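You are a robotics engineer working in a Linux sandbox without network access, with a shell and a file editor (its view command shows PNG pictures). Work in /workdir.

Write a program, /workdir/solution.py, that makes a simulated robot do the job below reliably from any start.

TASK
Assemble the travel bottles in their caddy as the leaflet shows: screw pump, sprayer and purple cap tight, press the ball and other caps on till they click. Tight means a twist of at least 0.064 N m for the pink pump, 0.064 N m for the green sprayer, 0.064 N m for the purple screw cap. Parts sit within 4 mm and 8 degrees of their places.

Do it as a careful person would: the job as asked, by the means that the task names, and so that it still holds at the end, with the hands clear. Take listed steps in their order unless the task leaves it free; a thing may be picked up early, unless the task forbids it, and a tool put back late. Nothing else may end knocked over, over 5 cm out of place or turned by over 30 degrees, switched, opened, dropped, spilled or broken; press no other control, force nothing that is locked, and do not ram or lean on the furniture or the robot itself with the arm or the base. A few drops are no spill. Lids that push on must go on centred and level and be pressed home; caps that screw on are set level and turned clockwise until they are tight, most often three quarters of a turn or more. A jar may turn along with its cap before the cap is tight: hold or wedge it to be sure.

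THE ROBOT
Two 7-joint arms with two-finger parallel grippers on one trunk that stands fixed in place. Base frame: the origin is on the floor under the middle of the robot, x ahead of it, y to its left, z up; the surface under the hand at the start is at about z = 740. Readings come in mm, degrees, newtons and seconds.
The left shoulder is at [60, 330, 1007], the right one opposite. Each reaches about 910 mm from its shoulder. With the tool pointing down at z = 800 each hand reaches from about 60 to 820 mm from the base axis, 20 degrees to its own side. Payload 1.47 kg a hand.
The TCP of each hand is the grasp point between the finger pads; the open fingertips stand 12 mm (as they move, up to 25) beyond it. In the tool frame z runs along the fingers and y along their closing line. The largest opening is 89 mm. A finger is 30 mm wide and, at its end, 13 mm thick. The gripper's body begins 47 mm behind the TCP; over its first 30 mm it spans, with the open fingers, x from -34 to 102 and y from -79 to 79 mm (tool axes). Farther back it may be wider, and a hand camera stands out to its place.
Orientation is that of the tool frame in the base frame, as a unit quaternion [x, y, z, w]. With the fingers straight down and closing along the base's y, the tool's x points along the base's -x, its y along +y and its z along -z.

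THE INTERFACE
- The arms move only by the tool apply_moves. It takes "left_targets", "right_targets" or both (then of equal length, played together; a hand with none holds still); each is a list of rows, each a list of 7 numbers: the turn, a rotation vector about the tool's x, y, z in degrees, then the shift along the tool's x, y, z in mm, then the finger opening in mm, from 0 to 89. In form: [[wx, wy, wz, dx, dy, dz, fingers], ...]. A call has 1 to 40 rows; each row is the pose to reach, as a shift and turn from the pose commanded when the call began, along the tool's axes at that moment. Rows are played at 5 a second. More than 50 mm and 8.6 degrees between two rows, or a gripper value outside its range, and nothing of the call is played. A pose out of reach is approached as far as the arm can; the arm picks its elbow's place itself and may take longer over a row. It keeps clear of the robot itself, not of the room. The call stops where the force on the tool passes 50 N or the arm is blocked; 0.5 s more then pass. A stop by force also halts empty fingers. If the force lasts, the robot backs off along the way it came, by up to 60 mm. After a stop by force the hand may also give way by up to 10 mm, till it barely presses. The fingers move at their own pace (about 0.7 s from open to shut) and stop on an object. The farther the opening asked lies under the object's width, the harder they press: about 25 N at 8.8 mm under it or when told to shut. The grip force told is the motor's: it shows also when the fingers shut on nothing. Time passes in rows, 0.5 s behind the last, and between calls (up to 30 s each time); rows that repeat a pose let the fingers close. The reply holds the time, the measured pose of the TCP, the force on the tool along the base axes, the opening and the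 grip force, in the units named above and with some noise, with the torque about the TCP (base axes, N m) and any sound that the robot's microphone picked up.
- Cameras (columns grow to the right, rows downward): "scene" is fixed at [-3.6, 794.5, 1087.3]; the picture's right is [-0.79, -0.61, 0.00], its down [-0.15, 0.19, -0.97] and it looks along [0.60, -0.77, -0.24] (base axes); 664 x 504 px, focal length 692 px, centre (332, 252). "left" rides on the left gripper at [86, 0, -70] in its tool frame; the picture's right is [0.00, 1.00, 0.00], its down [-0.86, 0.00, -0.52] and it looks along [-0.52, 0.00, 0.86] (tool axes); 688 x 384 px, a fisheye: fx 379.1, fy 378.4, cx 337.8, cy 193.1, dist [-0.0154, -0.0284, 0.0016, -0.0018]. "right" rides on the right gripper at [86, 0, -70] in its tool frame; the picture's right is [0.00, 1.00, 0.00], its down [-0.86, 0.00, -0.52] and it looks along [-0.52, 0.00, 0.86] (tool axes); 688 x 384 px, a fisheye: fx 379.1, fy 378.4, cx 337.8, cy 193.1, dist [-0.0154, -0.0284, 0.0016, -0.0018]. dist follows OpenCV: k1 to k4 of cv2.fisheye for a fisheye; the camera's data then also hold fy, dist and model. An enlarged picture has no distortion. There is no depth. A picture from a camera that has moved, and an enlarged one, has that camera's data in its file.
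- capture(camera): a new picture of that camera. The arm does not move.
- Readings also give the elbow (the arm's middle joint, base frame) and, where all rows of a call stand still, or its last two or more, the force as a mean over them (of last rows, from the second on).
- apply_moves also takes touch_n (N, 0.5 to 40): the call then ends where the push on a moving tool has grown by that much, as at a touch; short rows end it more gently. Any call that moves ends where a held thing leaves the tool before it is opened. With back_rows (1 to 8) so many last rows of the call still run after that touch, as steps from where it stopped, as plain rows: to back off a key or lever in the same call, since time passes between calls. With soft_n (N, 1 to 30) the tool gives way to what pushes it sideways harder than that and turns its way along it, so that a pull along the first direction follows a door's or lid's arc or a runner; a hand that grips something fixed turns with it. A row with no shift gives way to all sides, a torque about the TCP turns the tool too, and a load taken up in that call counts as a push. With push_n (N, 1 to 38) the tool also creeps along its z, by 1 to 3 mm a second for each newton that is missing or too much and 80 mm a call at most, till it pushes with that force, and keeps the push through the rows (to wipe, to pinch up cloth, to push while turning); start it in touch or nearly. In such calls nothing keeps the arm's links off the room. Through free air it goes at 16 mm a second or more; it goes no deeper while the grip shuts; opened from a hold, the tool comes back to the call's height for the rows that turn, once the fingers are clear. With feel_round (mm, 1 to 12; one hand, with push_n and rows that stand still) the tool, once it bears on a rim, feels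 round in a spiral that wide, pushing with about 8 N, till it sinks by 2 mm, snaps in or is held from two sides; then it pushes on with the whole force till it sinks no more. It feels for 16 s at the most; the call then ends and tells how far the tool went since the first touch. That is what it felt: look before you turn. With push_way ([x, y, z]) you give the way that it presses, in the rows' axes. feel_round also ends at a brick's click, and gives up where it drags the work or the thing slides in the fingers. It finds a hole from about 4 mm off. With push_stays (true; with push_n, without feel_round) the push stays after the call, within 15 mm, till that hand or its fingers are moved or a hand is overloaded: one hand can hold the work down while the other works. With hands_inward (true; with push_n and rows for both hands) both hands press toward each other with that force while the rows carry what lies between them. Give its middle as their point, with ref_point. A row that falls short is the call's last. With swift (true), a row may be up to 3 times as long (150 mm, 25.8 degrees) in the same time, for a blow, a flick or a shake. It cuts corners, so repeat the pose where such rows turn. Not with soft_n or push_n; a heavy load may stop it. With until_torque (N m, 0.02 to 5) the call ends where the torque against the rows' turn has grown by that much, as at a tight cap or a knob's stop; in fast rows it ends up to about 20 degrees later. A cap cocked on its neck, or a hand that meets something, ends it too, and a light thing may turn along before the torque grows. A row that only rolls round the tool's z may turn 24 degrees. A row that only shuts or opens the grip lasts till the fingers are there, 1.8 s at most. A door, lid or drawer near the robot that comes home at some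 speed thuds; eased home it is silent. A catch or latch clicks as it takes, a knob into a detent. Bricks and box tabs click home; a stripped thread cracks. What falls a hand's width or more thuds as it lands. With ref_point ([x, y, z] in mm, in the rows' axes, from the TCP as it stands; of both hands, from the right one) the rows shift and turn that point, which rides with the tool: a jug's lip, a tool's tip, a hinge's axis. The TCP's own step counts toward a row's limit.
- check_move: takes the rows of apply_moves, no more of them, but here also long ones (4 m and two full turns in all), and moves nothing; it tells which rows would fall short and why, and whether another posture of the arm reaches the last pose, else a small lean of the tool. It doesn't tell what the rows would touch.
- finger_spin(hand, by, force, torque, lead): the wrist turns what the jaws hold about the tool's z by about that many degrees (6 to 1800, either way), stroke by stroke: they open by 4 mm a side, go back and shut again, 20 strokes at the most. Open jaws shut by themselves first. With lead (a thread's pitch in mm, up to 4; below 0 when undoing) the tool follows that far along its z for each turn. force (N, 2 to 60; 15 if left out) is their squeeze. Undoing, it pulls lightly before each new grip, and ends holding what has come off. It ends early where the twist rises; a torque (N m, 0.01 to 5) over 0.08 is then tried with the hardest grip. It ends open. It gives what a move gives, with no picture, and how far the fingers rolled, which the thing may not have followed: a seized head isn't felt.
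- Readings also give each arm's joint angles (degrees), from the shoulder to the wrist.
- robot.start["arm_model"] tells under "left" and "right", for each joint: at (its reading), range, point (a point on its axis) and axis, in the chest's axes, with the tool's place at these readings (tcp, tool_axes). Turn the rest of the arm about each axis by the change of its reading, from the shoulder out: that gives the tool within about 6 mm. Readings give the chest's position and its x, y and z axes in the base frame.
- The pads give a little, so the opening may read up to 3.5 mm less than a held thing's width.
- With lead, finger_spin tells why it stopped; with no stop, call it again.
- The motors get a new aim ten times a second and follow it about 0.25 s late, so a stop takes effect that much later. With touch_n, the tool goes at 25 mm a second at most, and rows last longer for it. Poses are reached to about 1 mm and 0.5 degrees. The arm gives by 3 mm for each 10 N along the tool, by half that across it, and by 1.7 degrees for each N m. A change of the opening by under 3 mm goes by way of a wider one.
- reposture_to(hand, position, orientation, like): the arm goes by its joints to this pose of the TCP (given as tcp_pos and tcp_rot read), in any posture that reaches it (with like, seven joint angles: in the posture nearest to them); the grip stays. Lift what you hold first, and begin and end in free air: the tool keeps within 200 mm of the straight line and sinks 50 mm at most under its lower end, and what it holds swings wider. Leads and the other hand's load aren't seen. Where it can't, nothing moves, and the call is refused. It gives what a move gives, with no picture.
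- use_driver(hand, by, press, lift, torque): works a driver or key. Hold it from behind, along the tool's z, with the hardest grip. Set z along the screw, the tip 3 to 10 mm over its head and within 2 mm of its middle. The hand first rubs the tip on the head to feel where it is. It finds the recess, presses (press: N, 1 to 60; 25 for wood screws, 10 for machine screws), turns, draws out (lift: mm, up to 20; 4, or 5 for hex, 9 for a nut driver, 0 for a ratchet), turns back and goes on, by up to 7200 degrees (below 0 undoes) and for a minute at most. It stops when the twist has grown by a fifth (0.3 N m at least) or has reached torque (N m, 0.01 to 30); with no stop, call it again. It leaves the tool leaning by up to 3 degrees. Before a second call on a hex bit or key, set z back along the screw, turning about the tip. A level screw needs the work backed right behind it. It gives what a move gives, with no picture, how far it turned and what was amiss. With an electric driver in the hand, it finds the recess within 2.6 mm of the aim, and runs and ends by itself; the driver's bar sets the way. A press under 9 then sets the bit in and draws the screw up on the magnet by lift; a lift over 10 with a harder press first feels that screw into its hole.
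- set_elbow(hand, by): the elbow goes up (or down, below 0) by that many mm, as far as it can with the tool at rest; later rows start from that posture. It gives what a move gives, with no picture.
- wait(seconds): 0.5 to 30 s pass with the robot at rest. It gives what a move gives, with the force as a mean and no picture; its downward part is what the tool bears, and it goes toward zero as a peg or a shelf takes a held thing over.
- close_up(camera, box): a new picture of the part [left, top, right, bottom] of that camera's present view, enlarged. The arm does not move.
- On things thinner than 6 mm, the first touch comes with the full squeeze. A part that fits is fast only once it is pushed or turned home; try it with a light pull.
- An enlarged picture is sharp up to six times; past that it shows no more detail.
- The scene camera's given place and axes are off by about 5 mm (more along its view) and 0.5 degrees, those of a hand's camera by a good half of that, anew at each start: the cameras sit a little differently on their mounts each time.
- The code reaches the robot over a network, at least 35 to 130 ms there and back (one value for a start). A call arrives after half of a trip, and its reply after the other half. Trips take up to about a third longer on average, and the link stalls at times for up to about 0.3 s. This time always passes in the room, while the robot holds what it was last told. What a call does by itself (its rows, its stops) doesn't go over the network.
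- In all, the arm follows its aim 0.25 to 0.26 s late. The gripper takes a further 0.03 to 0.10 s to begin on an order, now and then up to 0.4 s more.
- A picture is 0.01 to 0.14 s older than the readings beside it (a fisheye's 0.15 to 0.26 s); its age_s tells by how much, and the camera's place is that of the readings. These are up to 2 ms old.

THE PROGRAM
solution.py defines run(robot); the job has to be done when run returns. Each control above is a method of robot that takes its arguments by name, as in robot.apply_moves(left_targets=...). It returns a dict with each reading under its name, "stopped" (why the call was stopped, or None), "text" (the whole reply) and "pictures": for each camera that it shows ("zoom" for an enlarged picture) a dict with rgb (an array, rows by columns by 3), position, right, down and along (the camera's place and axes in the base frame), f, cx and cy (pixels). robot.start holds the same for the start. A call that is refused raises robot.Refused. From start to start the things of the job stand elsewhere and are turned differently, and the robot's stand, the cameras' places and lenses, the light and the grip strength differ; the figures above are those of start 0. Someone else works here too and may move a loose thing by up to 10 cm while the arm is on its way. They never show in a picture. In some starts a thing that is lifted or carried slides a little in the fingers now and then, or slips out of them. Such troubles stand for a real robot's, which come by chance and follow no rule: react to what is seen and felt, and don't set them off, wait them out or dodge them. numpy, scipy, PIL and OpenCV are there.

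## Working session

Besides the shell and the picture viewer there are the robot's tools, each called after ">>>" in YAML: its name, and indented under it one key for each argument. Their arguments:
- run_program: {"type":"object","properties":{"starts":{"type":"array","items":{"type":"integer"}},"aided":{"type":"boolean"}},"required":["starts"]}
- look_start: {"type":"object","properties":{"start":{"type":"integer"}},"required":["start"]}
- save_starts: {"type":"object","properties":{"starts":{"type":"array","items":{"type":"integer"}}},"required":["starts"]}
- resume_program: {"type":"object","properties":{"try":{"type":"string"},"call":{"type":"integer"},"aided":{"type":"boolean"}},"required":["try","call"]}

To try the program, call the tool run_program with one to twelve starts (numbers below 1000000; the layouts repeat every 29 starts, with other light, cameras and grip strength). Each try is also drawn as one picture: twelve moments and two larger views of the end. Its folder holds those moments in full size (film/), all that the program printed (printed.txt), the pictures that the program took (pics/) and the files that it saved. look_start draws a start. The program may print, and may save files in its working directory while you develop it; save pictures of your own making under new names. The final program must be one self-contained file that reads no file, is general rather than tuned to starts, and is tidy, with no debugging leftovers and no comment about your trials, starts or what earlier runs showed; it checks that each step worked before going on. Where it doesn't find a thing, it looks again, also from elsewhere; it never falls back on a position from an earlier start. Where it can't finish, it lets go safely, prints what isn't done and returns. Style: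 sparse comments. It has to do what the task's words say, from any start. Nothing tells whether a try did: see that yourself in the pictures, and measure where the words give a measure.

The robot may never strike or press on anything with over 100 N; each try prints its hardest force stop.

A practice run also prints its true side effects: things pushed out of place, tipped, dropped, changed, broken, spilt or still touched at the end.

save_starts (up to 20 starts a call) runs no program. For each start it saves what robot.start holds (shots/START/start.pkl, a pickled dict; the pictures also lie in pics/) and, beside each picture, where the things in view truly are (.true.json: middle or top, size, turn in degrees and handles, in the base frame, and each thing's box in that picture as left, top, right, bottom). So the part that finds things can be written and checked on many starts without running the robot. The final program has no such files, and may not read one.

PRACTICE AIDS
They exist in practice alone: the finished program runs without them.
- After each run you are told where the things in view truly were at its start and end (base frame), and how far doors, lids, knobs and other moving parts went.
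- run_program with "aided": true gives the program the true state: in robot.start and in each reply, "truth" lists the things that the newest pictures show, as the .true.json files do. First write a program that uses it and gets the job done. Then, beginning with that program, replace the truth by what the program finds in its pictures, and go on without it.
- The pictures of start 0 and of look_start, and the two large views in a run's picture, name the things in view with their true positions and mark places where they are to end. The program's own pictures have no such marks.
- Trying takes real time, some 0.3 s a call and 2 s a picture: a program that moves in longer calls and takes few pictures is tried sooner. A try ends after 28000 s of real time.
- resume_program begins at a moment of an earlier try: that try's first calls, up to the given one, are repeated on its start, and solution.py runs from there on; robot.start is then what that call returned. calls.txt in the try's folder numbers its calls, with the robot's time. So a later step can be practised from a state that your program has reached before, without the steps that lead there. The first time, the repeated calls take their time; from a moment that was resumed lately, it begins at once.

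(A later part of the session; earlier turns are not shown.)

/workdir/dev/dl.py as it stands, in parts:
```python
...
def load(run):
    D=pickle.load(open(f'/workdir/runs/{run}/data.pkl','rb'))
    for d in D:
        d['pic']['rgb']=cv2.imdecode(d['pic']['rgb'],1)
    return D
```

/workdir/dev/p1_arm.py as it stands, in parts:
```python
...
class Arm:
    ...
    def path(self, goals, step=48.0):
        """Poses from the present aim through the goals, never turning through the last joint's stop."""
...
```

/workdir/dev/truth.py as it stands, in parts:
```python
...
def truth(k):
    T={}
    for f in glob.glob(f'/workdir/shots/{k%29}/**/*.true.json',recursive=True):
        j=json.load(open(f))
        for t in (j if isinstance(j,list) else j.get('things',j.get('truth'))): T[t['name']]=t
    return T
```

```bash
cd /workdir; cat dev/p4_things.py; cat dev/p5_scene.py
```

```text
class Part(Thing):
    """A round part. Its origin is the middle of its lower end (for a pump, of its collar); grip is (low, high, radius)."""

    def __init__(self, name, kind, colour, solids, grip):
        super().__init__(name, solids)
        self.kind, self.colour, self.grip = kind, colour, grip
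        self.middle = np.array([0.0, 0.0, (grip[0] + grip[1]) / 2])
        self.size = np.linalg.norm(self.corners - self.middle, axis=1).max()


def make_bottle(colour):
    solids = [round_solid(colour, (0, 16), (1, 17), (59, 17), (62, 14)), round_solid(colour, (62, 8.5), (76, 8.5)),
              disc('dark', 76, 6)]
    return Part(f'{colour} bottle', 'bottle', colour, solids, (2.0, 59.0, 17.0))


def make_pump(name, colour, head):
    solids = [round_solid(colour, (0, 12.5), (17.5, 12.5)), round_solid('white', (-50.5, 1.6), (-8, 1.6)),
              round_solid('white', (-9, 1.6), (-5.5, 3.4), (0, 3.4)), round_solid('white', (17.5, 9.6), (24.5, 9.6)),
              round_solid('white', (head[0], 6.2), (head[1], 6.2))]
    return Part(name, 'pump', colour, solids, (0.0, 17.5, 12.5))


def make_cap(name, colour, height):
    solids = [round_solid(colour, (0, 12.5), (height - 1.5, 12.5), (height, 11.0)), disc('dark', 0, 10.0)]
    return Part(name, 'cap', colour, solids, (0.0, height - 1.5, 12.5))


def make_ball():
    solids = [round_solid('white', (6, 7.5), (15, 7.5), (18, 6)), round_solid('white', (0, 5.8), (6, 5.8))]
    return Part('roller ball', 'ball', 'white', solids, (6.0, 16.0, 7.5))


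def make_caddy():
    solids = [box('white', (-92, 92), (-28, 28), (0, 4))]
    for colour, x in CUPS.items():
        solids += [round_solid('white', (4, 21), (28, 21), at=(x, 0)), box(colour, (x - 13, x + 13), (-28, -24), (4, 16)),
                   disc('light', 28, 21, at=(x, 0)), disc('dark', 28, 18, at=(x, 0))]
    return Thing('caddy', solids, 3.5)


def make_board():
    return Thing('board', [box('felt', (-277.0, 277.0), (-137.0, 137.0), (-0.2, 0.0)),
                           box(None, (-280.0, 280.0), (-140.0, 140.0), (-8.0, 0.0))], 12.0)


def make_rack():
    return Thing('rack', [box('white', (-95.5, 95.5), (-28, 28), (0, 4)), box('wood', (-44, 88), (-20, 20), (60, 64)),
                          box('wood', (-44, -38), (-20, 20), (4, 60)), box('wood', (82, 88), (-20, 20), (4, 60)),
                          round_solid('wood', (4, 10), (17, 10), at=(-75.5, 0))], 4.0)


def make_leaflet():
    return Thing('leaflet', [Solid('white', [(x, y, z) for y in (-210, 210) for x, z in ((0, 0), (96, 265), (192, 0))])], 12.0)


def make_basket():
    return Thing('basket', [Solid('white', np.concatenate([rounded_rectangle(150, 120, 25, 0),
                                                           rounded_rectangle(155, 125, 30, 90)])),
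                            round_solid(None, (80, 95), (120, 80), (148, 40), at=(22, 8))], 12.0)


def make_shirt():
    return Thing('shirt', [box('lilac', (-172, 172), (-138, 138), (0, 39))], 12.0)


def upright(axis):
    """Axes of a round part whose own axis points the given way."""
    return turn(swing(UP, unit(axis) + [1e-6, 0, 0]))


def make_parts():
    return [make_bottle('pink'), make_bottle('green'), make_bottle('purple'),
            make_pump('pink pump', 'pink', (29.5, 39.5)), make_pump('green sprayer', 'green', (24.5, 37.5)), make_ball(),
            make_cap('purple screw cap', 'purple', 31.0), make_cap('green cap', 'green', 26.0),
            make_cap('pink cap', 'pink', 28.0)]


def votes(views, colour, points):
    """The share of the views that see a colour at each point."""
    seen = [view.clear(points) for view in views]
    return sum(view.share(colour, points) * s for view, s in zip(views, seen)) / (sum(seen) + 0.5)


def best_views(views, point, others, count=5):
    usable = [v for v in views if v.clear(point + lattice(20, 20)).mean() > 0.7
              and not any(t.hides(v.eye, point[None] + 8 * UP)[0] for t in others)]
    return sorted(usable, key=lambda v: v.pixel_size(point))[:count]


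def yawed(angles):
    return turn(np.multiply.outer(np.asarray(angles, float), UP))


def tipped(tilt, step, span=360.0):
    return [upright(np.cos(np.radians(tilt)) * UP + np.sin(np.radians(tilt)) * h)
            for h in heading(np.arange(0.0, span, step))]


FLAT = dict(shift=(20.0, 20.0, 0.01), twist=(0.01, 0.01, 10.0))


class Scene:
    """Where everything is. seats maps each mounted part to what carries it."""

    def __init__(self):
        self.board, self.rack, self.caddy = make_board(), make_rack(), make_caddy()
        self.leaflet, self.basket, self.shirt = make_leaflet(), make_basket(), make_shirt()
        self.parts = make_parts()
        self.mounted = []

    @property
    def table(self):
        return self.board.p[2] - 8.0

    def furniture(self):
        return [t for t in (self.leaflet, self.basket, self.shirt, self.rack) if t.p is not None]

    def things(self, *without):
        every = [self.board, *self.furniture(), self.caddy, *self.parts]
        return [t for t in every if t.p is not None and t not in without]

    def floor(self, p):
        return self.board.p[2] if (abs(self.board.local(p)[:2]) < [280, 140]).all() else self.table

    def field(self, step, height):
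        """A grid over the board and its surroundings."""
        return self.board.point(np.stack(np.broadcast_arrays(*np.ogrid[-420:420:step, -260:290:step], height), -1))

    def find_board(self, views):
        grid = np.stack(np.broadcast_arrays(*np.ogrid[150:900:5, -550:600:5], TABLE + 8.0), -1)
        felt = ndimage.binary_opening(votes(views, 'felt', grid) > 0.4, iterations=2)
        labels, count = ndimage.label(ndimage.binary_dilation(felt, iterations=4))
        if not count:
            raise Trouble('the board is not in sight')
        spots = grid[felt & (labels == np.bincount(labels[felt]).argmax())][:, :2]
        centre, (a, b), slant = cv2.minAreaRect(spots.astype(np.float32))
        yaw = (slant if a > b else slant + 90.0) % 180.0 - 180.0
        self.board.p, self.board.R = np.array([*centre, TABLE + 8.0]), yawed(yaw)
        fit(self.board, views, (30, 15, 8, 4), **FLAT)

    def find_furniture(self, views):
        fit(self.board, views, (8, 4), **FLAT)
        for thing, offset, yaw in ((self.leaflet, (235, 20, -8), 0), (self.basket, (90, 475, -8), 0),
                                   (self.shirt, (40, -495, -8), 0)):
            thing.p, thing.R = self.board.p + offset, yawed(yaw)
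            found = sweep(thing, views, yawed(np.arange(-20, 21, 5)), lattice(80, 10), 8.0)[0]
            fit(found, views, (12, 8, 4), **FLAT)
            thing.p, thing.R = found.p, found.R
        self.rack.p, self.rack.R = self.board.point([160, 85, 0]), self.board.R
        near = best_views(views, self.rack.centre, [])
        found = sweep(self.rack, near, yawed(np.arange(-8, 9, 4)) @ self.rack.R, lattice(24, 4), 3.0)[0]
        fit(found, near, (5, 3, 2), **FLAT)
        self.rack.p, self.rack.R = found.p, found.R

    def outside(self, points, things, margin):
        return np.min([t.gap(points, margin + 1) for t in things], 0) > margin

    def find_caddy(self, views):
        grid = self.field(4, 9.0)
        free = self.outside(grid - 7 * UP, self.furniture(), 0.0)
        probes = [(x, y, 'white') for x in (-86, -30, 30, 86) for y in (-21, 21)]
        probes += [(x + dx, -26, colour) for colour, x in CUPS.items() for dx in (-7, 7)]
        maps = {c: ndimage.maximum_filter(votes(views, c, grid) * free, 2) for c in ('white', *CUPS)}
        turns = yawed(np.arange(0, 360, 4))
        scores = np.array([sum(np.roll(maps[c], -np.round((R @ [x, y, 0])[:2] / 4).astype(int), (0, 1))
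                               for x, y, c in probes) for R in turns])
        k, *cell = np.unravel_index(scores.argmax(), scores.shape)
        twin = self.caddy.at(grid[tuple(cell)] - 9 * UP, self.board.R @ turns[k])
        near = best_views(views, twin.centre, self.furniture(), 6)
        twin = sweep(twin, near, yawed([-3, 0, 3]) @ twin.R, lattice(8, 2), 1.5)[0]
        score = fit(twin, near, (3, 2, 1.5), (10, 10, 0.3), (0.3, 0.3, 10), self.mounted_on(twin))
        LOG('caddy', scores.max(), score)
        if score < 0.2:
            raise Trouble('the caddy is not in sight')
        self.shift_caddy(twin.p, twin.R)

    def mounted_on(self, caddy):
        return [part.at(caddy.point(self.caddy.local(part.p)), part.R) for part in self.mounted]

    def shift_caddy(self, p, R):
        for part in self.mounted:
            part.p = p + R @ self.caddy.local(part.p)
        self.caddy.p, self.caddy.R = p, R

    def spots(self, views, colour):
        """Places where the views agree on a colour, outside all that is known."""
        grid = np.array([self.field(5, height) for height in (4.0, 15.0, 40.0)])
        agreed = votes(views, colour, grid) * self.outside(grid, self.things(self.board), 2.0)
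        agreed = ndimage.gaussian_filter(agreed, (0, 1, 1)).max(0)
        agreed *= (agreed == ndimage.maximum_filter(agreed, 3)) & self.outside(grid[1], self.furniture(), 5.0)
        spots = []
        while agreed.max() > 0.3 and len(spots) < 6:
            p = grid[0][np.unravel_index(agreed.argmax(), agreed.shape)]
            agreed[np.linalg.norm(grid[0] - p, axis=-1) < 20] = 0
            spots.append(np.array([*p[:2], self.floor(p)]))
        return spots

    def guesses(self, part, spot, views):
        """The part, fitted to the views in each of the ways it may rest near the spot."""
        radius = part.grip[2]
        ways = {'bottle': [([np.eye(3)], 30.5), (tipped(88, 30), radius + 2), (tipped(45, 45), 36.0)],
                'pump': [(tipped(95, 20), radius), (tipped(120, 20), radius + 4)],
                'cap': [([np.eye(3)], 14.0), (tipped(90, 30, 180), radius)],
                'ball': [([np.eye(3)], 11.0), (tipped(90, 30), radius)]}[part.kind]
        found = []
        for turns, height in ways:
            start = part.at(spot + height * UP - part.middle, np.eye(3))
            twin = sweep(start, views[:4], turns, lattice(radius, radius / 3, (-3.0, 3.0)), 2.5)[0]
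            found.append((fit(twin, views, (7, 4, 2.5)), twin))
        return found

    def find_parts(self, views, wanted):
        for part in wanted:
            part.p = None
        for colour in dict.fromkeys(part.colour for part in wanted):
            spots = self.spots(views, colour)
            for part in (part for part in wanted if part.colour == colour):
                known, tried = self.things(self.board), []
                for spot in spots:
                    near = best_views(views, spot + 10 * UP, self.furniture())
                    if near and self.outside(spot + 12 * UP, known, -4.0):
                        tried += self.guesses(part, spot, near)
                tried = [(score, twin) for score, twin in tried if self.outside(twin.centre, known, 4.0)
                         and twin.point(twin.corners)[:, 2].min() > self.table - 5]
                score, twin = max(tried, key=lambda pair: pair[0], default=(0.0, None))
                LOG(part.name, len(spots), sorted([round(float(t[0]), 2) for t in tried])[::-1][:6])
                if score > 0.2:
                    fit(twin, best_views(views, twin.centre, self.furniture(), 8), (3, 2, 1.5))
                    part.p, part.R = twin.p, twin.R
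```

```bash
cd /workdir; cat dev/ex.py dev/fake.py dev/t6.py dev/truth.py dev/dl.py dev/collect.py
```

```text
import sys,time,glob
for f in sorted(glob.glob('/workdir/dev/p[1-9]_*.py')): exec(compile(open(f).read(),f,'exec'))
exec(open('/workdir/dev/fake.py').read())
np.set_printoptions(precision=2,suppress=True,linewidth=200)
def draw(v,things,scale=1,others=(),crop=None,size=None):
    im=cv2.resize(v.rgb[...,::-1],None,fx=scale,fy=scale,interpolation=cv2.INTER_CUBIC)
    for t in things:
        P,N,C=t.outline(v,others)
        for u in v.project(P): cv2.circle(im,tuple((((u+.5)*scale-.5)*16).astype(int).tolist()),14,(0,0,255) if 'pink' not in t.name else (0,255,255),-1,cv2.LINE_AA,4)
    if crop is not None:
        c=((v.project(crop[0])+.5)*scale); h=int(crop[1]/v.pixel_size(crop[0])*scale)
        im=cv2.getRectSubPix(im,(2*h,2*h),(float(c[0]),float(c[1])))
        if size: im=cv2.resize(im,(size,size),interpolation=cv2.INTER_AREA if 2*h>size else cv2.INTER_CUBIC)
    return im
def prep(run):
    V,arms=views(View,run); T={}
    for v in V: T.update(v.truth)
    S=[v for v in V if v.tag in('survey','start')]
    for a in arms.values(): a.cast=colour_cast([v for v in S if v.arm is a])
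    b=T['blue felt board']; board=make_board().at([*b['centre'][:2],748],turn([0,0,b['yaw']]))
    calibrate(list(arms.values()),S,board)
    for v in V: v.place()
    return V,S,arms,T,board
TN={'pink bottle':'pink travel bottle','green bottle':'green travel bottle','purple bottle':'purple travel bottle','roller ball':'white roller ball','green cap':'green bottle cap','pink cap':'pink bottle cap','caddy':'white bottle caddy','rack':'wooden pump rack','board':'blue felt board'}
def mid(t): return t.point((t.corners.min(0)+t.corners.max(0))/2) if t.name!='roller ball' else t.point([0,0,10.5])
def from_truth(part,T,views):
    t=T[TN.get(part.name,part.name)]; m=(part.corners.min(0)+part.corners.max(0))/2; best=None
    for s in((1,-1) if t['tilt']>5 else (1,)):
        a=np.cos(np.radians(t['tilt']))*UP+np.sin(np.radians(t['tilt']))*heading(np.array(t['yaw']+90.*s)); R=upright(a)
        q=part.at(np.array(t['centre'])-R@m,R); sc=fit(q,views)
        if best is None or sc>best[0]: best=sc,q
    return best
import sys; sys.path.insert(0,'/workdir/dev')
from dl import *; from cat import cat
class FakeArm:
    def __init__(s,side): s.side=side; s.mount=np.zeros(6); s.cur=None
    def pose(s): return s.cur['pose']
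    def reading(s,n): return s.cur['width']
def views(View,run):
    D=load(run); arms={s:FakeArm(s) for s in('left','right')}; V=[]
    for d in D:
        a=arms[d['side']]; a.cur=d; v=View(a,d['pic']); v.tag=d['tag']; v.truth={t['name']:t for t in d['truth'] or []}; V.append(v)
    return V,arms
import pickle
from truth import truth
def start_views(View,k):
    s=pickle.load(open(f'/workdir/shots/{k}/start.pkl','rb')); V=[]
    for side in('left','right'):
        a=FakeArm(side); a.cur=dict(pose=(np.array(s[side+'_tcp_pos']),Rotation.from_quat(s[side+'_tcp_rot']).as_matrix()),width=88)
        V.append(View(a,s['pictures'][side]))
    return V
from scipy.spatial.transform import Rotation
exec(open('/workdir/dev/ex.py').read())
for r in sys.argv[1:]:
    V,arms=views(View,r); T={}
    for v in V: T.update(v.truth)
    S=[v for v in V if v.tag in('survey','start')]
    for a in arms.values(): a.cast=colour_cast([v for v in S if v.arm is a])
    sc=Scene(); tt=[time.time()]; tick=lambda: tt.append(time.time())
    sc.find_board(S[:4]); tick(); print(r,'board',sc.board.p-T['blue felt board']['centre'])
    calibrate(list(arms.values()),S,sc.board); tick()
    for v in V: v.place()
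    sc.find_furniture(S); tick()
    for t in sc.furniture(): print(t.name,t.p-sc.board.p,'%.1f %.2f'%(bearing(t.R[:,0]),likeness(t,S,reach=4)))
    sc.find_caddy(S); tick(); print(sc.caddy.centre-T[TN['caddy']]['centre'],bearing(sc.caddy.R[:,0]),T[TN['caddy']]['yaw'])
    sc.find_parts(S,[p for p in sc.parts if p.kind!='ball']); tick()
    for q in sc.parts:
        t=T[TN.get(q.name,q.name)]
        if q.p is not None: print('  ',q.name.ljust(17),mid(q)-t['centre'],'%.0f'%angle(q.axis,UP),t['tilt'])
    print(np.diff(tt))
cat('/workdir/dev/v.png',[draw(v,sc.things()) for v in S],3,1)
import json,glob,numpy as np
def truth(k):
    T={}
    for f in glob.glob(f'/workdir/shots/{k%29}/**/*.true.json',recursive=True):
        j=json.load(open(f))
        for t in (j if isinstance(j,list) else j.get('things',j.get('truth'))): T[t['name']]=t
    return T
import pickle,cv2,numpy as np
def load(run):
    D=pickle.load(open(f'/workdir/runs/{run}/data.pkl','rb'))
    for d in D:
        d['pic']['rgb']=cv2.imdecode(d['pic']['rgb'],1)
    return D
import sys,pickle,time
exec(open('/workdir/dev/p1_arm.py').read())
class Job:
    def __init__(s,robot):
        s.robot=robot; s.reply=robot.start; s.arms=[Arm(s,'left'),Arm(s,'right')]; s.data=[]
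    def call(s,name,**k):
        r=getattr(s.robot,name)(**k)
        if 'left_tcp_pos' in r: s.reply=r
        extra=[l for l in r['text'].split('\n') if not l.startswith(('left_','right_','chest','time','left joints','right joints'))]
        print(name,r.get('time'),[len(v) for a,v in k.items() if 'targets' in a],extra)
        return r
    def together(s,goals):
        paths=[a.path([g]) for a,g in zip(s.arms,goals)]
        n=max(map(len,paths)); paths=[p+p[-1:]*(n-len(p)) for p in paths]
        r=s.call('apply_moves',**{a.side+'_targets':a.rows(p) for a,p in zip(s.arms,paths)})
        for a,p in zip(s.arms,paths): a.arrived(p[-1],r)
    def keep(s,tag,arm,r,key):
        pic=dict(r['pictures'][key]); pic['rgb']=cv2.imencode('.png',pic['rgb'])[1]
        s.data.append(dict(tag=tag,side=arm.side,pic=pic,pose=arm.pose(),width=arm.reading('width'),truth=r.get('truth'),joints=arm.reading('joint angles')))
    def zoom(s,tag,arm,P,half):
        p,R=arm.pose(); v=LENS_AXES@(R.T@(P-p)-LENS); r=np.hypot(*v[:2]); u=379*np.arctan2(r,v[2])*v[:2]/r+[344,192]; a=379*half/np.linalg.norm(v)
        time.sleep(.2)
        s.keep(tag,arm,s.robot.close_up(camera=arm.side,box=[int(max(0,u[0]-a)),int(max(0,u[1]-a)),int(min(688,u[0]+a)),int(min(384,u[1]+a))]),'zoom')
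def run(robot):
    t0=time.time(); J=Job(robot); T={t['name']:t for t in robot.start['truth']}
    for a in J.arms: J.keep('start',a,robot.start,a.side)
    for x,y,z,w,lean in ((400,300,1060,-125,0),(560,330,1040,-60,0),(600,170,1060,0,0),(400,170,1060,0,30),(330,200,1000,95,0)):
        goals=[]
        for a in J.arms:
            p=np.array([x,y*a.sign,z],float); yaw=a.outward(p)+w*a.sign if w else 0
            if w==-125: yaw=-150*a.sign
            if w==-60: yaw=-90*a.sign
            if w==95: yaw=90*a.sign
            goals.append((p,attitude(yaw,-lean*heading(np.array(yaw+90.)))))
        J.together(goals); time.sleep(.2)
        for a in J.arms:
            r=robot.capture(camera=a.side); J.keep('survey',a,r,a.side); print(a.pose()[0],a.reading('joint angles'))
            T.update({t['name']:t for t in r['truth']})
    def park(a): a.play(a.path([(np.r_[a.aim_p[:2],1000],a.aim_R),(np.array([300,420*a.sign,1050.]),attitude(20*a.sign))]))
    names=['white bottle caddy','pink travel bottle','green travel bottle','purple travel bottle','pink pump','green sprayer','white roller ball','purple screw cap','pink bottle cap','green bottle cap']
    park(J.arms[1])
    for a in J.arms:
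        for n in sorted(names,key=lambda n:-a.sign*T[n]['centre'][1]):
            P=np.array(T[n]['centre'])
            if (P[1]>0)!=(a.sign>0): continue
            o=a.outward(P); p=np.r_[P[:2],905]
            far=np.linalg.norm(p-a.shoulder)
            if far>660: p=p-(far-660)*heading(o)
            p[0]=min(p[0],T['blue felt board']['centre'][0]+150)
            half=110 if 'caddy' in n else 70
            a.go(p,attitude(o-70*a.sign)); J.zoom(n,a,P,half)
            p=p-60*heading(o)+[0,0,-15]
            a.go(p,attitude(o-120*a.sign)); J.zoom(n,a,P,half)
        park(a)
    pickle.dump(J.data,open('data.pkl','wb')); print('real',t0,time.time())
```

View /workdir/start0/pics/000_scene.png

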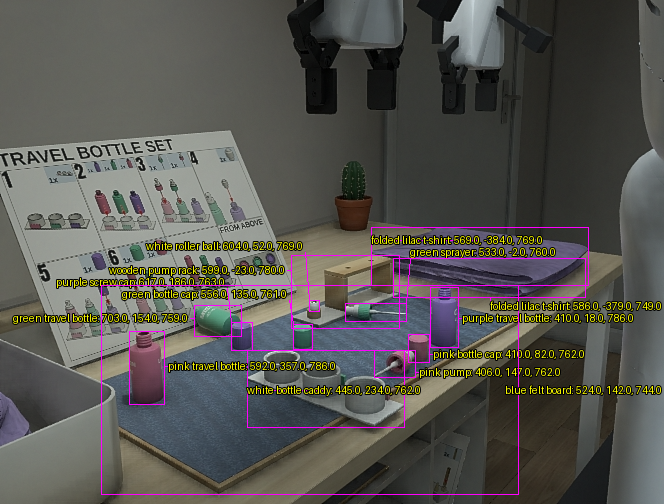

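```bash
cd /workdir; python3 -c "
import sys; sys.path.insert(0,'dev')
from truth import truth
import numpy as np
T=truth(0)
for n,t in T.items(): print({k:v for k,v in t.items() if k!='box'})
for k in range(29):
    T=truth(k); b=T['blue felt board']['centre']
    print(k,'board',b[:2],' | '.join('%s %d,%d,%d t%d y%d'%(n.replace('travel ','').replace('white ','').replace('bottle cap','cap').replace('bottle caddy','caddy').replace('screw ',''),*t['centre'],t.get('tilt',0),t.get('yaw',0)) for n,t in T.items() if any(w in n for w in('bottle','pump','spray','cap','ball')) and 'rack' not in n))
"

```

```text
{'name': 'white bottle caddy', 'centre': [445.0, 234.0, 762.0], 'size': [184.0, 56.0, 28.0], 'yaw': -1.0, 'tilt': 0, 'foot_top_z': [748.0, 776.0]}
{'name': 'pink travel bottle', 'centre': [592.0, 357.0, 786.0], 'size': [34.0, 34.0, 76.0], 'yaw': -120.0, 'tilt': 0, 'foot_top_z': [748.0, 824.0]}
{'name': 'green travel bottle', 'centre': [703.0, 154.0, 759.0], 'size': [34.0, 34.0, 76.0], 'yaw': 91.0, 'tilt': 87, 'foot_top_z': [733.0, 784.0]}
{'name': 'purple travel bottle', 'centre': [410.0, 18.0, 786.0], 'size': [34.0, 34.0, 76.0], 'yaw': -157.0, 'tilt': 0, 'foot_top_z': [748.0, 824.0]}
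{'name': 'pink pump', 'centre': [406.0, 147.0, 762.0], 'size': [25.0, 25.0, 90.0], 'yaw': 6.0, 'tilt': 94, 'foot_top_z': [743.0, 780.0]}
{'name': 'pink bottle cap', 'centre': [410.0, 82.0, 762.0], 'size': [25.0, 25.0, 28.0], 'yaw': 64.0, 'tilt': 0, 'foot_top_z': [748.0, 776.0]}
{'name': 'green sprayer', 'centre': [533.0, -2.0, 760.0], 'size': [25.0, 25.0, 88.0], 'yaw': -67.0, 'tilt': 91, 'foot_top_z': [745.0, 776.0]}
{'name': 'green bottle cap', 'centre': [556.0, 135.0, 761.0], 'size': [25.0, 25.0, 26.0], 'yaw': -71.0, 'tilt': 0, 'foot_top_z': [748.0, 774.0]}
{'name': 'white roller ball', 'centre': [604.0, 52.0, 769.0], 'size': [15.0, 15.0, 21.0], 'yaw': -94.0, 'tilt': 0, 'foot_top_z': [759.0, 780.0]}
{'name': 'purple screw cap', 'centre': [617.0, 186.0, 763.0], 'size': [25.0, 25.0, 31.0], 'yaw': -42.0, 'tilt': 0, 'foot_top_z': [748.0, 779.0]}
{'name': 'wooden pump rack', 'centre': [599.0, -23.0, 780.0], 'size': [191.0, 56.0, 64.0], 'yaw': -94.0, 'tilt': 0, 'foot_top_z': [748.0, 812.0]}
{'name': 'blue felt board', 'centre': [524.0, 142.0, 744.0], 'size': [560.0, 280.0, 8.0], 'yaw': -94.0, 'tilt': 0, 'foot_top_z': [740.0, 748.0]}
{'name': 'folded lilac t-shirt', 'centre': [586.0, -379.0, 749.0], 'size': [286.0, 372.0, 20.0], 'yaw': -91.0, 'tilt': 0, 'foot_top_z': [736.0, 762.0]}
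0 board [524.0, 142.0] caddy 445,234,762 t0 y-1 | pink bottle 592,357,786 t0 y-120 | green bottle 703,154,759 t87 y91 | purple bottle 410,18,786 t0 y-157 | pink pump 406,147,762 t94 y6 | pink cap 410,82,762 t0 y64 | green sprayer 533,-2,760 t91 y-67 | green cap 556,135,761 t0 y-71 | roller ball 604,52,769 t0 y-94 | purple cap 617,186,763 t0 y-42
1 board [485.0, 60.0] caddy 455,60,762 t0 y-90 | pink bottle 447,377,778 t0 y-173 | green bottle 370,189,786 t0 y-76 | purple bottle 318,-24,778 t0 y-149 | pink pump 486,-220,761 t90 y-170 | pink cap 359,130,762 t0 y-20 | green sprayer 558,117,761 t90 y-2 | green cap 581,172,761 t0 y60 | roller ball 570,-25,769 t0 y-90 | purple cap 618,26,763 t0 y155 | bottle leaflet 814,26,873 t0 y-86
2 board [391.0, 128.0] caddy 472,387,762 t0 y17 | pink bottle 266,236,786 t0 y15 | green bottle 456,184,786 t0 y100 | purple bottle 324,53,786 t0 y-103 | pink pump 298,-74,761 t93 y102 | pink cap 448,101,762 t0 y14 | green sprayer 287,-46,766 t106 y-140 | green cap 214,24,753 t0 y-110 | roller ball 475,42,769 t0 y-91 | purple cap 384,133,763 t0 y88 | bottle leaflet 716,130,873 t0 y-91
3 board [485.0, 10.0] caddy 356,-64,762 t0 y-101 | pink bottle 667,166,757 t90 y88 | green bottle 518,315,778 t0 y-157 | purple bottle 662,-16,778 t0 y171 | pink pump 627,-15,765 t105 y71 | pink cap 325,97,754 t0 y67 | green sprayer 645,101,758 t106 y-11 | green cap 488,-269,761 t0 y166 | roller ball 570,-75,769 t0 y-90 | purple cap 331,-228,755 t0 y-168 | bottle leaflet 824,53,873 t0 y-83
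4 board [515.0, 71.0] caddy 508,2,762 t0 y-85 | pink bottle 562,248,786 t0 y48 | green bottle 647,289,786 t0 y-43 | purple bottle 695,196,778 t0 y27 | pink pump 388,119,761 t90 y-175 | pink cap 637,135,762 t0 y126 | green sprayer 425,38,761 t90 y-129 | green cap 381,-94,761 t0 y-118 | roller ball 597,-17,769 t0 y-92 | purple cap 418,-32,763 t0 y164
5 board [496.0, -84.0] caddy 466,-82,762 t0 y-92 | pink bottle 599,13,786 t0 y-96 | green bottle 412,165,786 t0 y141 | purple bottle 376,-158,786 t0 y163 | pink pump 537,-257,761 t90 y-176 | pink cap 310,-52,754 t0 y91 | green sprayer 402,-69,761 t90 y131 | green cap 617,-61,761 t0 y11 | roller ball 578,-172,769 t0 y-92 | purple cap 405,-381,752 t90 y177
6 board [597.0, 27.0] caddy 482,1,762 t0 y-115 | pink bottle 780,13,757 t90 y-91 | green bottle 566,222,786 t0 y167 | purple bottle 632,338,780 t34 y157 | pink pump 646,-236,769 t118 y6 | pink cap 506,-244,762 t0 y96 | green sprayer 493,-122,766 t106 y-172 | green cap 699,64,761 t0 y59 | roller ball 681,-58,769 t0 y-90 | purple cap 604,-46,763 t0 y-86
7 board [535.0, -40.0] caddy 492,-46,762 t0 y-112 | pink bottle 401,208,786 t0 y91 | green bottle 672,154,786 t0 y-65 | purple bottle 561,220,786 t0 y92 | pink pump 708,77,757 t105 y-178 | pink cap 361,-88,753 t90 y-98 | green sprayer 756,-229,758 t106 y7 | green cap 479,-224,761 t0 y-38 | roller ball 620,-125,769 t0 y-90 | purple cap 709,-259,755 t0 y84 | bottle leaflet 849,70,873 t0 y-89
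8 board [564.0, 2.0] caddy 548,29,762 t0 y-154 | pink bottle 529,197,786 t0 y-110 | green bottle 464,223,786 t0 y-138 | purple bottle 666,219,786 t0 y16 | pink pump 504,-143,761 t90 y52 | pink cap 379,-46,754 t0 y3 | green sprayer 435,-199,766 t106 y87 | green cap 660,137,761 t0 y163 | roller ball 645,-86,769 t0 y-93 | purple cap 370,-312,755 t0 y-31
9 board [485.0, 10.0] caddy 392,-62,762 t0 y-17 | pink bottle 530,250,786 t0 y75 | green bottle 538,164,786 t0 y-105 | purple bottle 317,58,778 t0 y-119 | pink pump 682,91,771 t127 y168 | pink cap 607,34,762 t0 y-83 | green sprayer 442,-197,761 t90 y-110 | green cap 525,100,761 t0 y-59 | roller ball 570,-75,769 t0 y-90 | purple cap 496,-157,763 t0 y-124 | bottle leaflet 786,84,873 t0 y-85
10 board [385.0, 60.0] caddy 433,300,762 t0 y-64 | pink bottle 247,213,786 t0 y-128 | green bottle 247,6,786 t0 y-143 | purple bottle 555,18,778 t0 y-76 | pink pump 530,225,757 t105 y-43 | pink cap 382,-155,762 t0 y-70 | green sprayer 530,-104,761 t90 y82 | green cap 218,-130,753 t90 y-94 | roller ball 470,-25,769 t0 y-90 | purple cap 260,-205,763 t0 y-171 | bottle leaflet 697,89,873 t0 y-87
11 board [513.0, 151.0] caddy 557,165,762 t0 y-172 | pink bottle 393,285,786 t0 y166 | green bottle 714,136,778 t0 y-84 | purple bottle 411,148,786 t0 y-132 | pink pump 535,-37,760 t86 y136 | pink cap 412,216,762 t0 y-34 | green sprayer 395,-42,761 t90 y-79 | green cap 491,-97,761 t0 y118 | roller ball 596,64,769 t0 y-91 | purple cap 387,93,763 t0 y-131
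12 board [531.0, 64.0] caddy 401,220,762 t0 y103 | pink bottle 631,166,786 t0 y-56 | green bottle 542,229,786 t0 y120 | purple bottle 577,334,786 t0 y70 | pink pump 394,-108,762 t108 y-92 | pink cap 418,-65,762 t0 y50 | green sprayer 797,-184,758 t106 y-119 | green cap 687,164,753 t0 y91 | roller ball 616,-21,769 t0 y-90 | purple cap 395,17,763 t0 y167
13 board [390.0, 20.0] caddy 368,38,762 t0 y-89 | pink bottle 274,-121,786 t0 y165 | green bottle 445,284,786 t0 y72 | purple bottle 298,133,786 t0 y-142 | pink pump 438,27,762 t94 y3 | pink cap 333,-154,762 t0 y141 | green sprayer 348,-230,766 t106 y15 | green cap 486,23,761 t0 y138 | roller ball 467,-73,769 t0 y-95 | purple cap 280,44,763 t0 y175 | bottle leaflet 722,86,873 t0 y-104
14 board [435.0, 110.0] caddy 510,132,762 t0 y177 | pink bottle 471,323,786 t0 y164 | green bottle 566,296,786 t0 y-53 | purple bottle 312,447,757 t90 y3 | pink pump 344,140,765 t105 y-106 | pink cap 264,-83,754 t0 y-160 | green sprayer 327,10,766 t106 y177 | green cap 357,198,761 t0 y-49 | roller ball 520,25,769 t0 y-90 | purple cap 353,-94,763 t0 y112 | bottle leaflet 774,181,873 t0 y-101
15 board [460.0, -77.0] caddy 569,142,762 t0 y75 | pink bottle 356,-64,786 t0 y162 | green bottle 349,97,786 t0 y-97 | purple bottle 482,160,786 t0 y112 | pink pump 309,-280,765 t105 y-121 | pink cap 620,-295,752 t90 y-90 | green sprayer 517,-413,758 t106 y119 | green cap 479,-281,761 t0 y172 | roller ball 541,-165,769 t0 y-93 | purple cap 502,-19,763 t0 y48
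16 board [435.0, -40.0] caddy 405,-40,762 t0 y-90 | pink bottle 327,238,786 t0 y-83 | green bottle 517,-53,786 t0 y-127 | purple bottle 526,200,786 t0 y67 | pink pump 337,-266,761 t90 y-62 | pink cap 444,-200,762 t0 y-8 | green sprayer 609,-99,758 t106 y-137 | green cap 594,-272,753 t0 y-159 | roller ball 520,-125,769 t0 y-90 | purple cap 330,-148,763 t0 y-10 | bottle leaflet 769,29,873 t0 y-97
17 board [535.0, 60.0] caddy 614,149,762 t0 y34 | pink bottle 563,257,786 t0 y10 | green bottle 412,-2,786 t0 y3 | purple bottle 534,316,786 t0 y147 | pink pump 579,39,761 t90 y-168 | pink cap 422,-112,762 t0 y167 | green sprayer 397,-192,753 t90 y-109 | green cap 406,131,761 t0 y155 | roller ball 620,-25,769 t0 y-90 | purple cap 497,-122,763 t0 y-46
18 board [435.0, 60.0] caddy 357,14,762 t0 y-14 | pink bottle 620,166,757 t90 y-91 | green bottle 489,228,786 t0 y72 | purple bottle 438,165,786 t0 y-132 | pink pump 574,-10,754 t94 y81 | pink cap 610,45,754 t0 y-69 | green sprayer 637,-198,758 t106 y17 | green cap 514,65,761 t0 y-144 | roller ball 520,-25,769 t0 y-90 | purple cap 411,-132,763 t0 y-25 | bottle leaflet 751,-18,873 t0 y-92
19 board [437.0, -50.0] caddy 388,-122,762 t0 y104 | pink bottle 331,46,786 t0 y-125 | green bottle 303,137,786 t0 y-171 | purple bottle 506,149,786 t0 y80 | pink pump 596,-257,754 t96 y26 | pink cap 429,-325,762 t0 y153 | green sprayer 550,46,761 t90 y167 | green cap 567,-77,761 t0 y151 | roller ball 524,-133,769 t0 y-89 | purple cap 253,-95,755 t0 y-117 | bottle leaflet 742,-58,873 t0 y-93
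20 board [535.0, 110.0] caddy 481,168,762 t0 y-6 | pink bottle 568,258,786 t0 y46 | green bottle 429,419,778 t0 y14 | purple bottle 371,249,778 t0 y127 | pink pump 454,-18,761 t90 y-81 | pink cap 408,-3,762 t0 y45 | green sprayer 728,239,754 t94 y150 | green cap 524,-91,761 t0 y-147 | roller ball 620,25,769 t0 y-90 | purple cap 574,90,763 t0 y162 | bottle leaflet 864,36,873 t0 y-94
21 board [485.0, -90.0] caddy 397,-3,762 t0 y176 | pink bottle 381,-97,786 t0 y-37 | green bottle 457,123,786 t0 y-14 | purple bottle 612,50,786 t0 y99 | pink pump 460,-366,761 t90 y-152 | pink cap 374,-237,762 t0 y-36 | green sprayer 633,-174,758 t106 y57 | green cap 318,-289,753 t0 y133 | roller ball 570,-175,769 t0 y-90 | purple cap 597,-98,763 t0 y82
22 board [488.0, 78.0] caddy 458,79,762 t0 y-92 | pink bottle 632,252,786 t0 y-60 | green bottle 376,94,786 t0 y75 | purple bottle 365,325,786 t0 y37 | pink pump 666,187,754 t94 y-165 | pink cap 350,5,762 t0 y132 | green sprayer 528,58,761 t90 y38 | green cap 491,217,761 t0 y-5 | roller ball 569,-10,769 t0 y-92 | purple cap 358,-148,763 t0 y-81 | bottle leaflet 808,109,873 t0 y-96
23 board [394.0, 106.0] caddy 307,226,762 t0 y-18 | pink bottle 501,273,786 t0 y-134 | green bottle 588,98,757 t90 y97 | purple bottle 493,160,786 t0 y72 | pink pump 430,141,761 t90 y32 | pink cap 297,-75,762 t0 y-13 | green sprayer 309,51,761 t90 y-132 | green cap 433,83,761 t0 y-12 | roller ball 483,24,769 t0 y-88 | purple cap 368,-98,763 t0 y63 | bottle leaflet 724,91,873 t0 y-92
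24 board [585.0, -90.0] caddy 515,-9,762 t0 y98 | pink bottle 700,-20,786 t0 y0 | green bottle 659,105,786 t0 y112 | purple bottle 627,20,786 t0 y107 | pink pump 756,-140,752 t87 y86 | pink cap 549,-300,762 t0 y-113 | green sprayer 458,-237,766 t106 y-115 | green cap 598,-365,761 t0 y37 | roller ball 670,-175,769 t0 y-90 | purple cap 430,-79,755 t0 y-20
25 board [595.0, -37.0] caddy 656,20,762 t0 y175 | pink bottle 473,237,786 t0 y-129 | green bottle 582,174,786 t0 y-142 | purple bottle 639,242,786 t0 y-53 | pink pump 591,95,762 t94 y-174 | pink cap 496,-305,762 t0 y-107 | green sprayer 637,-227,767 t90 y95 | green cap 424,-261,753 t0 y-97 | roller ball 680,-122,769 t0 y-90 | purple cap 761,-61,752 t90 y85
26 board [546.0, 105.0] caddy 513,257,762 t0 y-171 | pink bottle 453,171,786 t0 y-75 | green bottle 640,164,786 t0 y52 | purple bottle 447,-42,786 t0 y156 | pink pump 549,-19,761 t90 y165 | pink cap 546,-91,762 t0 y75 | green sprayer 540,-141,761 t90 y21 | green cap 579,99,761 t0 y-25 | roller ball 629,18,769 t0 y-92 | purple cap 379,-42,753 t90 y82 | bottle leaflet 842,162,873 t0 y-97
27 board [396.0, 71.0] caddy 344,134,762 t0 y-18 | pink bottle 507,151,786 t0 y79 | green bottle 456,314,786 t0 y142 | purple bottle 419,245,786 t0 y147 | pink pump 390,-93,761 t90 y-125 | pink cap 268,52,762 t0 y95 | green sprayer 524,-230,758 t106 y83 | green cap 561,110,753 t90 y-95 | roller ball 476,-19,769 t0 y-93 | purple cap 304,-16,763 t0 y-166 | bottle leaflet 721,-19,873 t0 y-85
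28 board [585.0, 60.0] caddy 489,80,762 t0 y-51 | pink bottle 543,219,786 t0 y-161 | green bottle 578,368,778 t0 y-120 | purple bottle 559,283,786 t0 y-162 | pink pump 710,148,761 t90 y-47 | pink cap 530,-57,762 t0 y-90 | green sprayer 654,103,761 t90 y75 | green cap 681,-253,753 t90 y174 | roller ball 670,-25,769 t0 y-90 | purple cap 425,-39,752 t90 y87
```

```bash
cd /workdir; ls runs; ls runs/006* runs/010* 2>/dev/null | head -40; for r in runs/00[5-9]* runs/01[0-2]*; do echo == $r; grep -c . $r/calls.txt; grep -E "push|torque|spin" $r/calls.txt | cut -c1-220 | head -8; done; python3 -c "
import pickle
s=pickle.load(open('shots/0/start.pkl','rb')); print(s['arm_model']['right'])"
```

```text
002_start1
004_start0
005_start4
006_start4
007_start4
008_start4
009_start4
010_start4
011_start4
012_start4
013_start29
013_start31
013_start32
013_start35
014_start32
015_start32
runs/006_start4:
calls.txt
film
film.png
pics
printed.txt
solution.py

runs/010_start4:
calls.txt
film
film.png
pics
printed.txt
solution.py
== runs/005_start4
30
== runs/006_start4
55
== runs/007_start4
45
== runs/008_start4
87
== runs/009_start4
99
96 155.5 s finger_spin
98 184.3 s finger_spin
== runs/010_start4
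144
96 153.9 s finger_spin
98 182.7 s finger_spin
== runs/011_start4
174
96 153.9 s finger_spin
98 182.7 s finger_spin
== runs/012_start4
109
{'at': [34.56, -6.55, -4.97, 109.74, -0.58, 76.78, -150.24], 'range': [[-175.0, 175.0], [-116.0, 118.0], [-175.0, 175.0], [-3.0, 181.0], [-175.0, 175.0], [-95.0, 178.0], [-175.0, 175.0]], 'point': [[60.0, -330.0, 0.0], [60.0, -330.0, 0.0], [32.5, -349.0, 291.1], [77.8, -323.2, 297.1], [383.1, -149.6, 294.2], [383.1, -149.6, 294.2], [449.1, -111.9, 197.2]], 'axis': [[0.0, 0.0, 1.0], [-0.5673, 0.8235, 0.0], [-0.094, -0.0648, 0.9935], [-0.4943, 0.8693, 0.0099], [0.8452, 0.4832, -0.2286], [-0.4963, 0.8682, 0.0], [0.0001, 0.0001, -1.0]], 'slides': [False, False, False, False, False, False, False], 'tcp': [449.1, -111.9, 47.4], 'tool_axes': [[-1.0, 0.0, -0.0001], [0.0, 1.0, 0.0001], [0.0001, 0.0001, -1.0]]}
```

```bash
cd /workdir; cat dev/lib0.py | head -80; for r in runs/00[4-9]* runs/01[0-2]*; do echo == $r; grep -n -i -E "snap|torque grew|sank|went" $r/printed.txt | cut -c1-260 | head -8; done
```

```text
import numpy as np, pickle, json
from scipy.spatial.transform import Rotation as Rot
D=Rot.from_quat([0,1,0,0])
def frame(z,x):
    z=np.array(z,float); z/=np.linalg.norm(z); x=np.array(x,float); x-=z*(x@z); x/=np.linalg.norm(x)
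    return Rot.from_matrix(np.array([x,np.cross(z,x),z]).T)
def yaw(a): return Rot.from_euler('z',a,degrees=True)
def short(r,h):
    keep=[l for l in r['text'].split('\n') if not l.startswith(('left_','right_','chest','time','left joints','right joints','stopped in'))]
    f=lambda k:np.round(r[h+k],3).tolist()
    return f"t={r['time']} p={f('_tcp_pos')} F={f('_contact_force')} T={f('_ft_torque')} w={r[h+'_width']} g={r[h+'_gripper_force']} stop={str(r['stopped'])[:110]} {keep}"
class B:
    def __init__(s,robot):
        s.robot=robot; s.r=robot.start; s.w={h:min(89,robot.start[h+'_width']) for h in('left','right')}
        s.truth={t['name']:t for t in robot.start.get('truth',[])}
        s.c={h:s.meas(h) for h in('left','right')}
    def pose(s,h): return s.c[h]
    def meas(s,h): return np.array(s.r[h+'_tcp_pos']),Rot.from_quat(s.r[h+'_tcp_rot'])
    def call(s,name,h,**k):
        r=getattr(s.robot,name)(**k)
        if 'left_tcp_pos' in r:
            s.r=r; print(name[:5],h[0],short(r,h))
            p,R=s.c[h]; m,M=s.meas(h)
            if name=='apply_moves':
                a=k[h+'_targets'][-1]; p=p+R.apply(a[3:6]); R=R*Rot.from_rotvec(a[:3],degrees=True)
            print('      err',np.round(m-p,1),np.round((M*R.inv()).as_rotvec(degrees=True),1),'j7',r[h+'_joint angles'][6])
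            if r['stopped'] or 'push_n' in k or name not in('apply_moves','wait'):
                F=np.array(r[h+'_contact_force']); z=M.apply([0,0,1])
                p=m-(0.3*(F@z)*z if np.linalg.norm(F)>3 else 0); R=M
            s.c[h]=(p,R)
        else: print(name,r['text'])
        return r
    def goto(s,h,p=None,R=None,w=None,step=45,rstep=8,hold=0,**k):
        p0,R0=s.pose(h)
        if p is None: p=p0
        if R is None: R=R0
        if w is not None: s.w[h]=w
        rv=(R0.inv()*R).as_rotvec(degrees=True); d=R0.inv().apply(np.array(p)-p0)
        n=int(max(np.linalg.norm(rv)/rstep,np.linalg.norm(d)/step))+1
        rows=[[float(x) for x in [*(rv*i/n),*(d*i/n),s.w[h]]] for i in range(1,n+1)]
        rows+=rows[-1:]*hold
        return s.call('apply_moves',h,**{h+'_targets':rows},**k)
    def rel(s,h,rows,**k):
        s.w[h]=rows[-1][6]
        return s.call('apply_moves',h,**{h+'_targets':[[float(x) for x in r] for r in rows]},**k)
    def grip(s,h,w): return s.rel(h,[[0,0,0,0,0,0,w]]*2)
    def cam(s,c):
        if c=='scene':
            if not hasattr(s,'sc'):
                s.sc=(s.robot.start.get('pictures',{}).get('scene') or s.robot.capture(camera='scene')['pictures']['scene'])
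            return s.sc
        p,R=s.pose(c)
        return dict(position=p+R.apply([86,0,-70]),right=R.apply([0,1,0]),down=R.apply([-.855,0,-.519]),along=R.apply([-.519,0,.855]),f=379.,cx=338,cy=193,model='fisheye')
    def zoom(s,c,P,half):
        k=s.cam(c); d=np.array(P)-k['position']; v=np.array([d@k['right'],d@k['down'],d@k['along']])
        if 'model' in k:
            r=np.hypot(v[0],v[1]); th=np.arctan2(r,v[2]); u=k['f']*th*v[:2]/r+[k['cx'],k['cy']]
        else: u=k['f']*v[:2]/v[2]+[k['cx'],k['cy']]
        a=k['f']*half/np.linalg.norm(d)
        W,H=(664,504) if c=='scene' else (688,384)
        box=[int(max(0,u[0]-a)),int(max(0,u[1]-a)),int(min(W,u[0]+a)),int(min(H,u[1]+a))]
        r=s.robot.close_up(camera=c,box=box)
        for t in r.get('truth',[]): s.truth[t['name']]=t
        print('zoom',c,box,r['text'])
        return r
    def tr(s,*names):
        for n in names:
            t=s.truth[n]; print('   TRUE',n,t['centre'],'yaw',t['yaw'],'tilt',t['tilt'],{k:v for k,v in t.items() if k not in('name','centre','yaw','tilt','size')})
== runs/004_start0
== runs/005_start4
== runs/006_start4
== runs/007_start4
== runs/008_start4
11:apply l t=83.4 p=[511.3, -56.2, 854.4] F=[-0.8, 0.7, -0.6] T=[0.01, 0.01, -0.02] w=15.3 g=26.8 stop=stopped in row 9 (left hand): the force on the tool changed by as much as was asked; the commanded pose now li ['heard: snap']
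== runs/009_start4
== runs/010_start4
66:apply l t=227.8 p=[510.7, -59.5, 846.6] F=[-0.4, 0.3, 2.7] T=[0.07, 0.07, 0.06] w=24.6 g=26.5 stop=stopped in row 14 (left hand): the torque grew by the amount asked; the commanded pose is now the measured one []
90:stopped in row 14 (left hand): the torque grew by the amount asked; the commanded pose is now the measured one
105:apply l t=238.7 p=[514.0, -59.1, 838.6] F=[-1.4, 1.5, 1.4] T=[0.07, 0.08, 0.03] w=24.7 g=26.5 stop=stopped in row 2 (left hand): the torque grew by the amount asked; the commanded pose is now the measured one []
129:stopped in row 2 (left hand): the torque grew by the amount asked; the commanded pose is now the measured one
144:apply l t=248.1 p=[514.6, -60.5, 838.1] F=[-2.0, 1.5, 2.4] T=[0.1, 0.1, -0.02] w=24.9 g=27.1 stop=stopped in row 2 (left hand): the torque grew by the amount asked; the commanded pose is now the measured one []
168:stopped in row 2 (left hand): the torque grew by the amount asked; the commanded pose is now the measured one
== runs/011_start4
7:apply l t=255.9 p=[514.6, -62.2, 851.2] F=[0.1, -0.7, 0.9] T=[0.0, -0.04, -0.02] w=24.7 g=27.1 stop=stopped in row 3 (left hand): the torque grew by the amount asked; the commanded pose is now the measured one []
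14:apply l t=259.4 p=[515.0, -63.3, 851.0] F=[-0.8, 0.7, -0.6] T=[0.07, 0.04, -0.01] w=24.7 g=27.0 stop=stopped in row 2 (left hand): the torque grew by the amount asked; the commanded pose is now the measured one []
28:apply l t=268.9 p=[516.1, -64.8, 850.7] F=[-0.2, 0.5, 0.7] T=[0.04, 0.01, 0.01] w=24.7 g=26.7 stop=stopped in row 2 (left hand): the torque grew by the amount asked; the commanded pose is now the measured one []
35:apply l t=272.4 p=[517.7, -65.9, 850.6] F=[0.1, 1.2, 1.7] T=[0.07, 0.04, 0.02] w=24.8 g=26.8 stop=stopped in row 3 (left hand): the torque grew by the amount asked; the commanded pose is now the measured one []
42:apply l t=277.5 p=[520.2, -66.2, 849.7] F=[-0.1, 0.9, 1.2] T=[0.03, 0.03, -0.02] w=24.8 g=26.6 stop=stopped in row 7 (left hand): the torque grew by the amount asked; the commanded pose is now the measured one []
49:apply l t=282.3 p=[522.4, -67.9, 843.6] F=[-0.9, 0.5, 1.1] T=[-0.02, 0.03, -0.03] w=24.1 g=27.3 stop=stopped in row 8 (left hand): the torque grew by the amount asked; the commanded pose is now the measured one []
56:apply l t=285.9 p=[524.5, -69.1, 843.4] F=[-0.5, 0.0, 1.9] T=[0.03, 0.06, 0.0] w=24.1 g=26.9 stop=stopped in row 3 (left hand): the torque grew by the amount asked; the commanded pose is now the measured one []
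63:apply l t=291.7 p=[526.6, -71.9, 842.8] F=[-0.5, 1.3, 1.7] T=[-0.01, 0.05, -0.03] w=24.9 g=26.6 stop=stopped in row 8 (left hand): the torque grew by the amount asked; the commanded pose is now the measured one []
== runs/012_start4
53:apply l t=101.5 p=[472.3, 63.4, 800.3] F=[0.4, -0.5, -0.9] T=[-0.01, 0.0, 0.02] w=0.0 g=14.3 stop=stopped in row 3 (left hand): the torque grew by the amount asked; the commanded pose is now the measured one []
95:apply l t=127.2 p=[507.4, 59.3, 867.7] F=[-1.7, 0.4, 12.0] T=[0.01, 0.09, -0.03] w=24.2 g=26.5 stop=None ['heard: snap']
```

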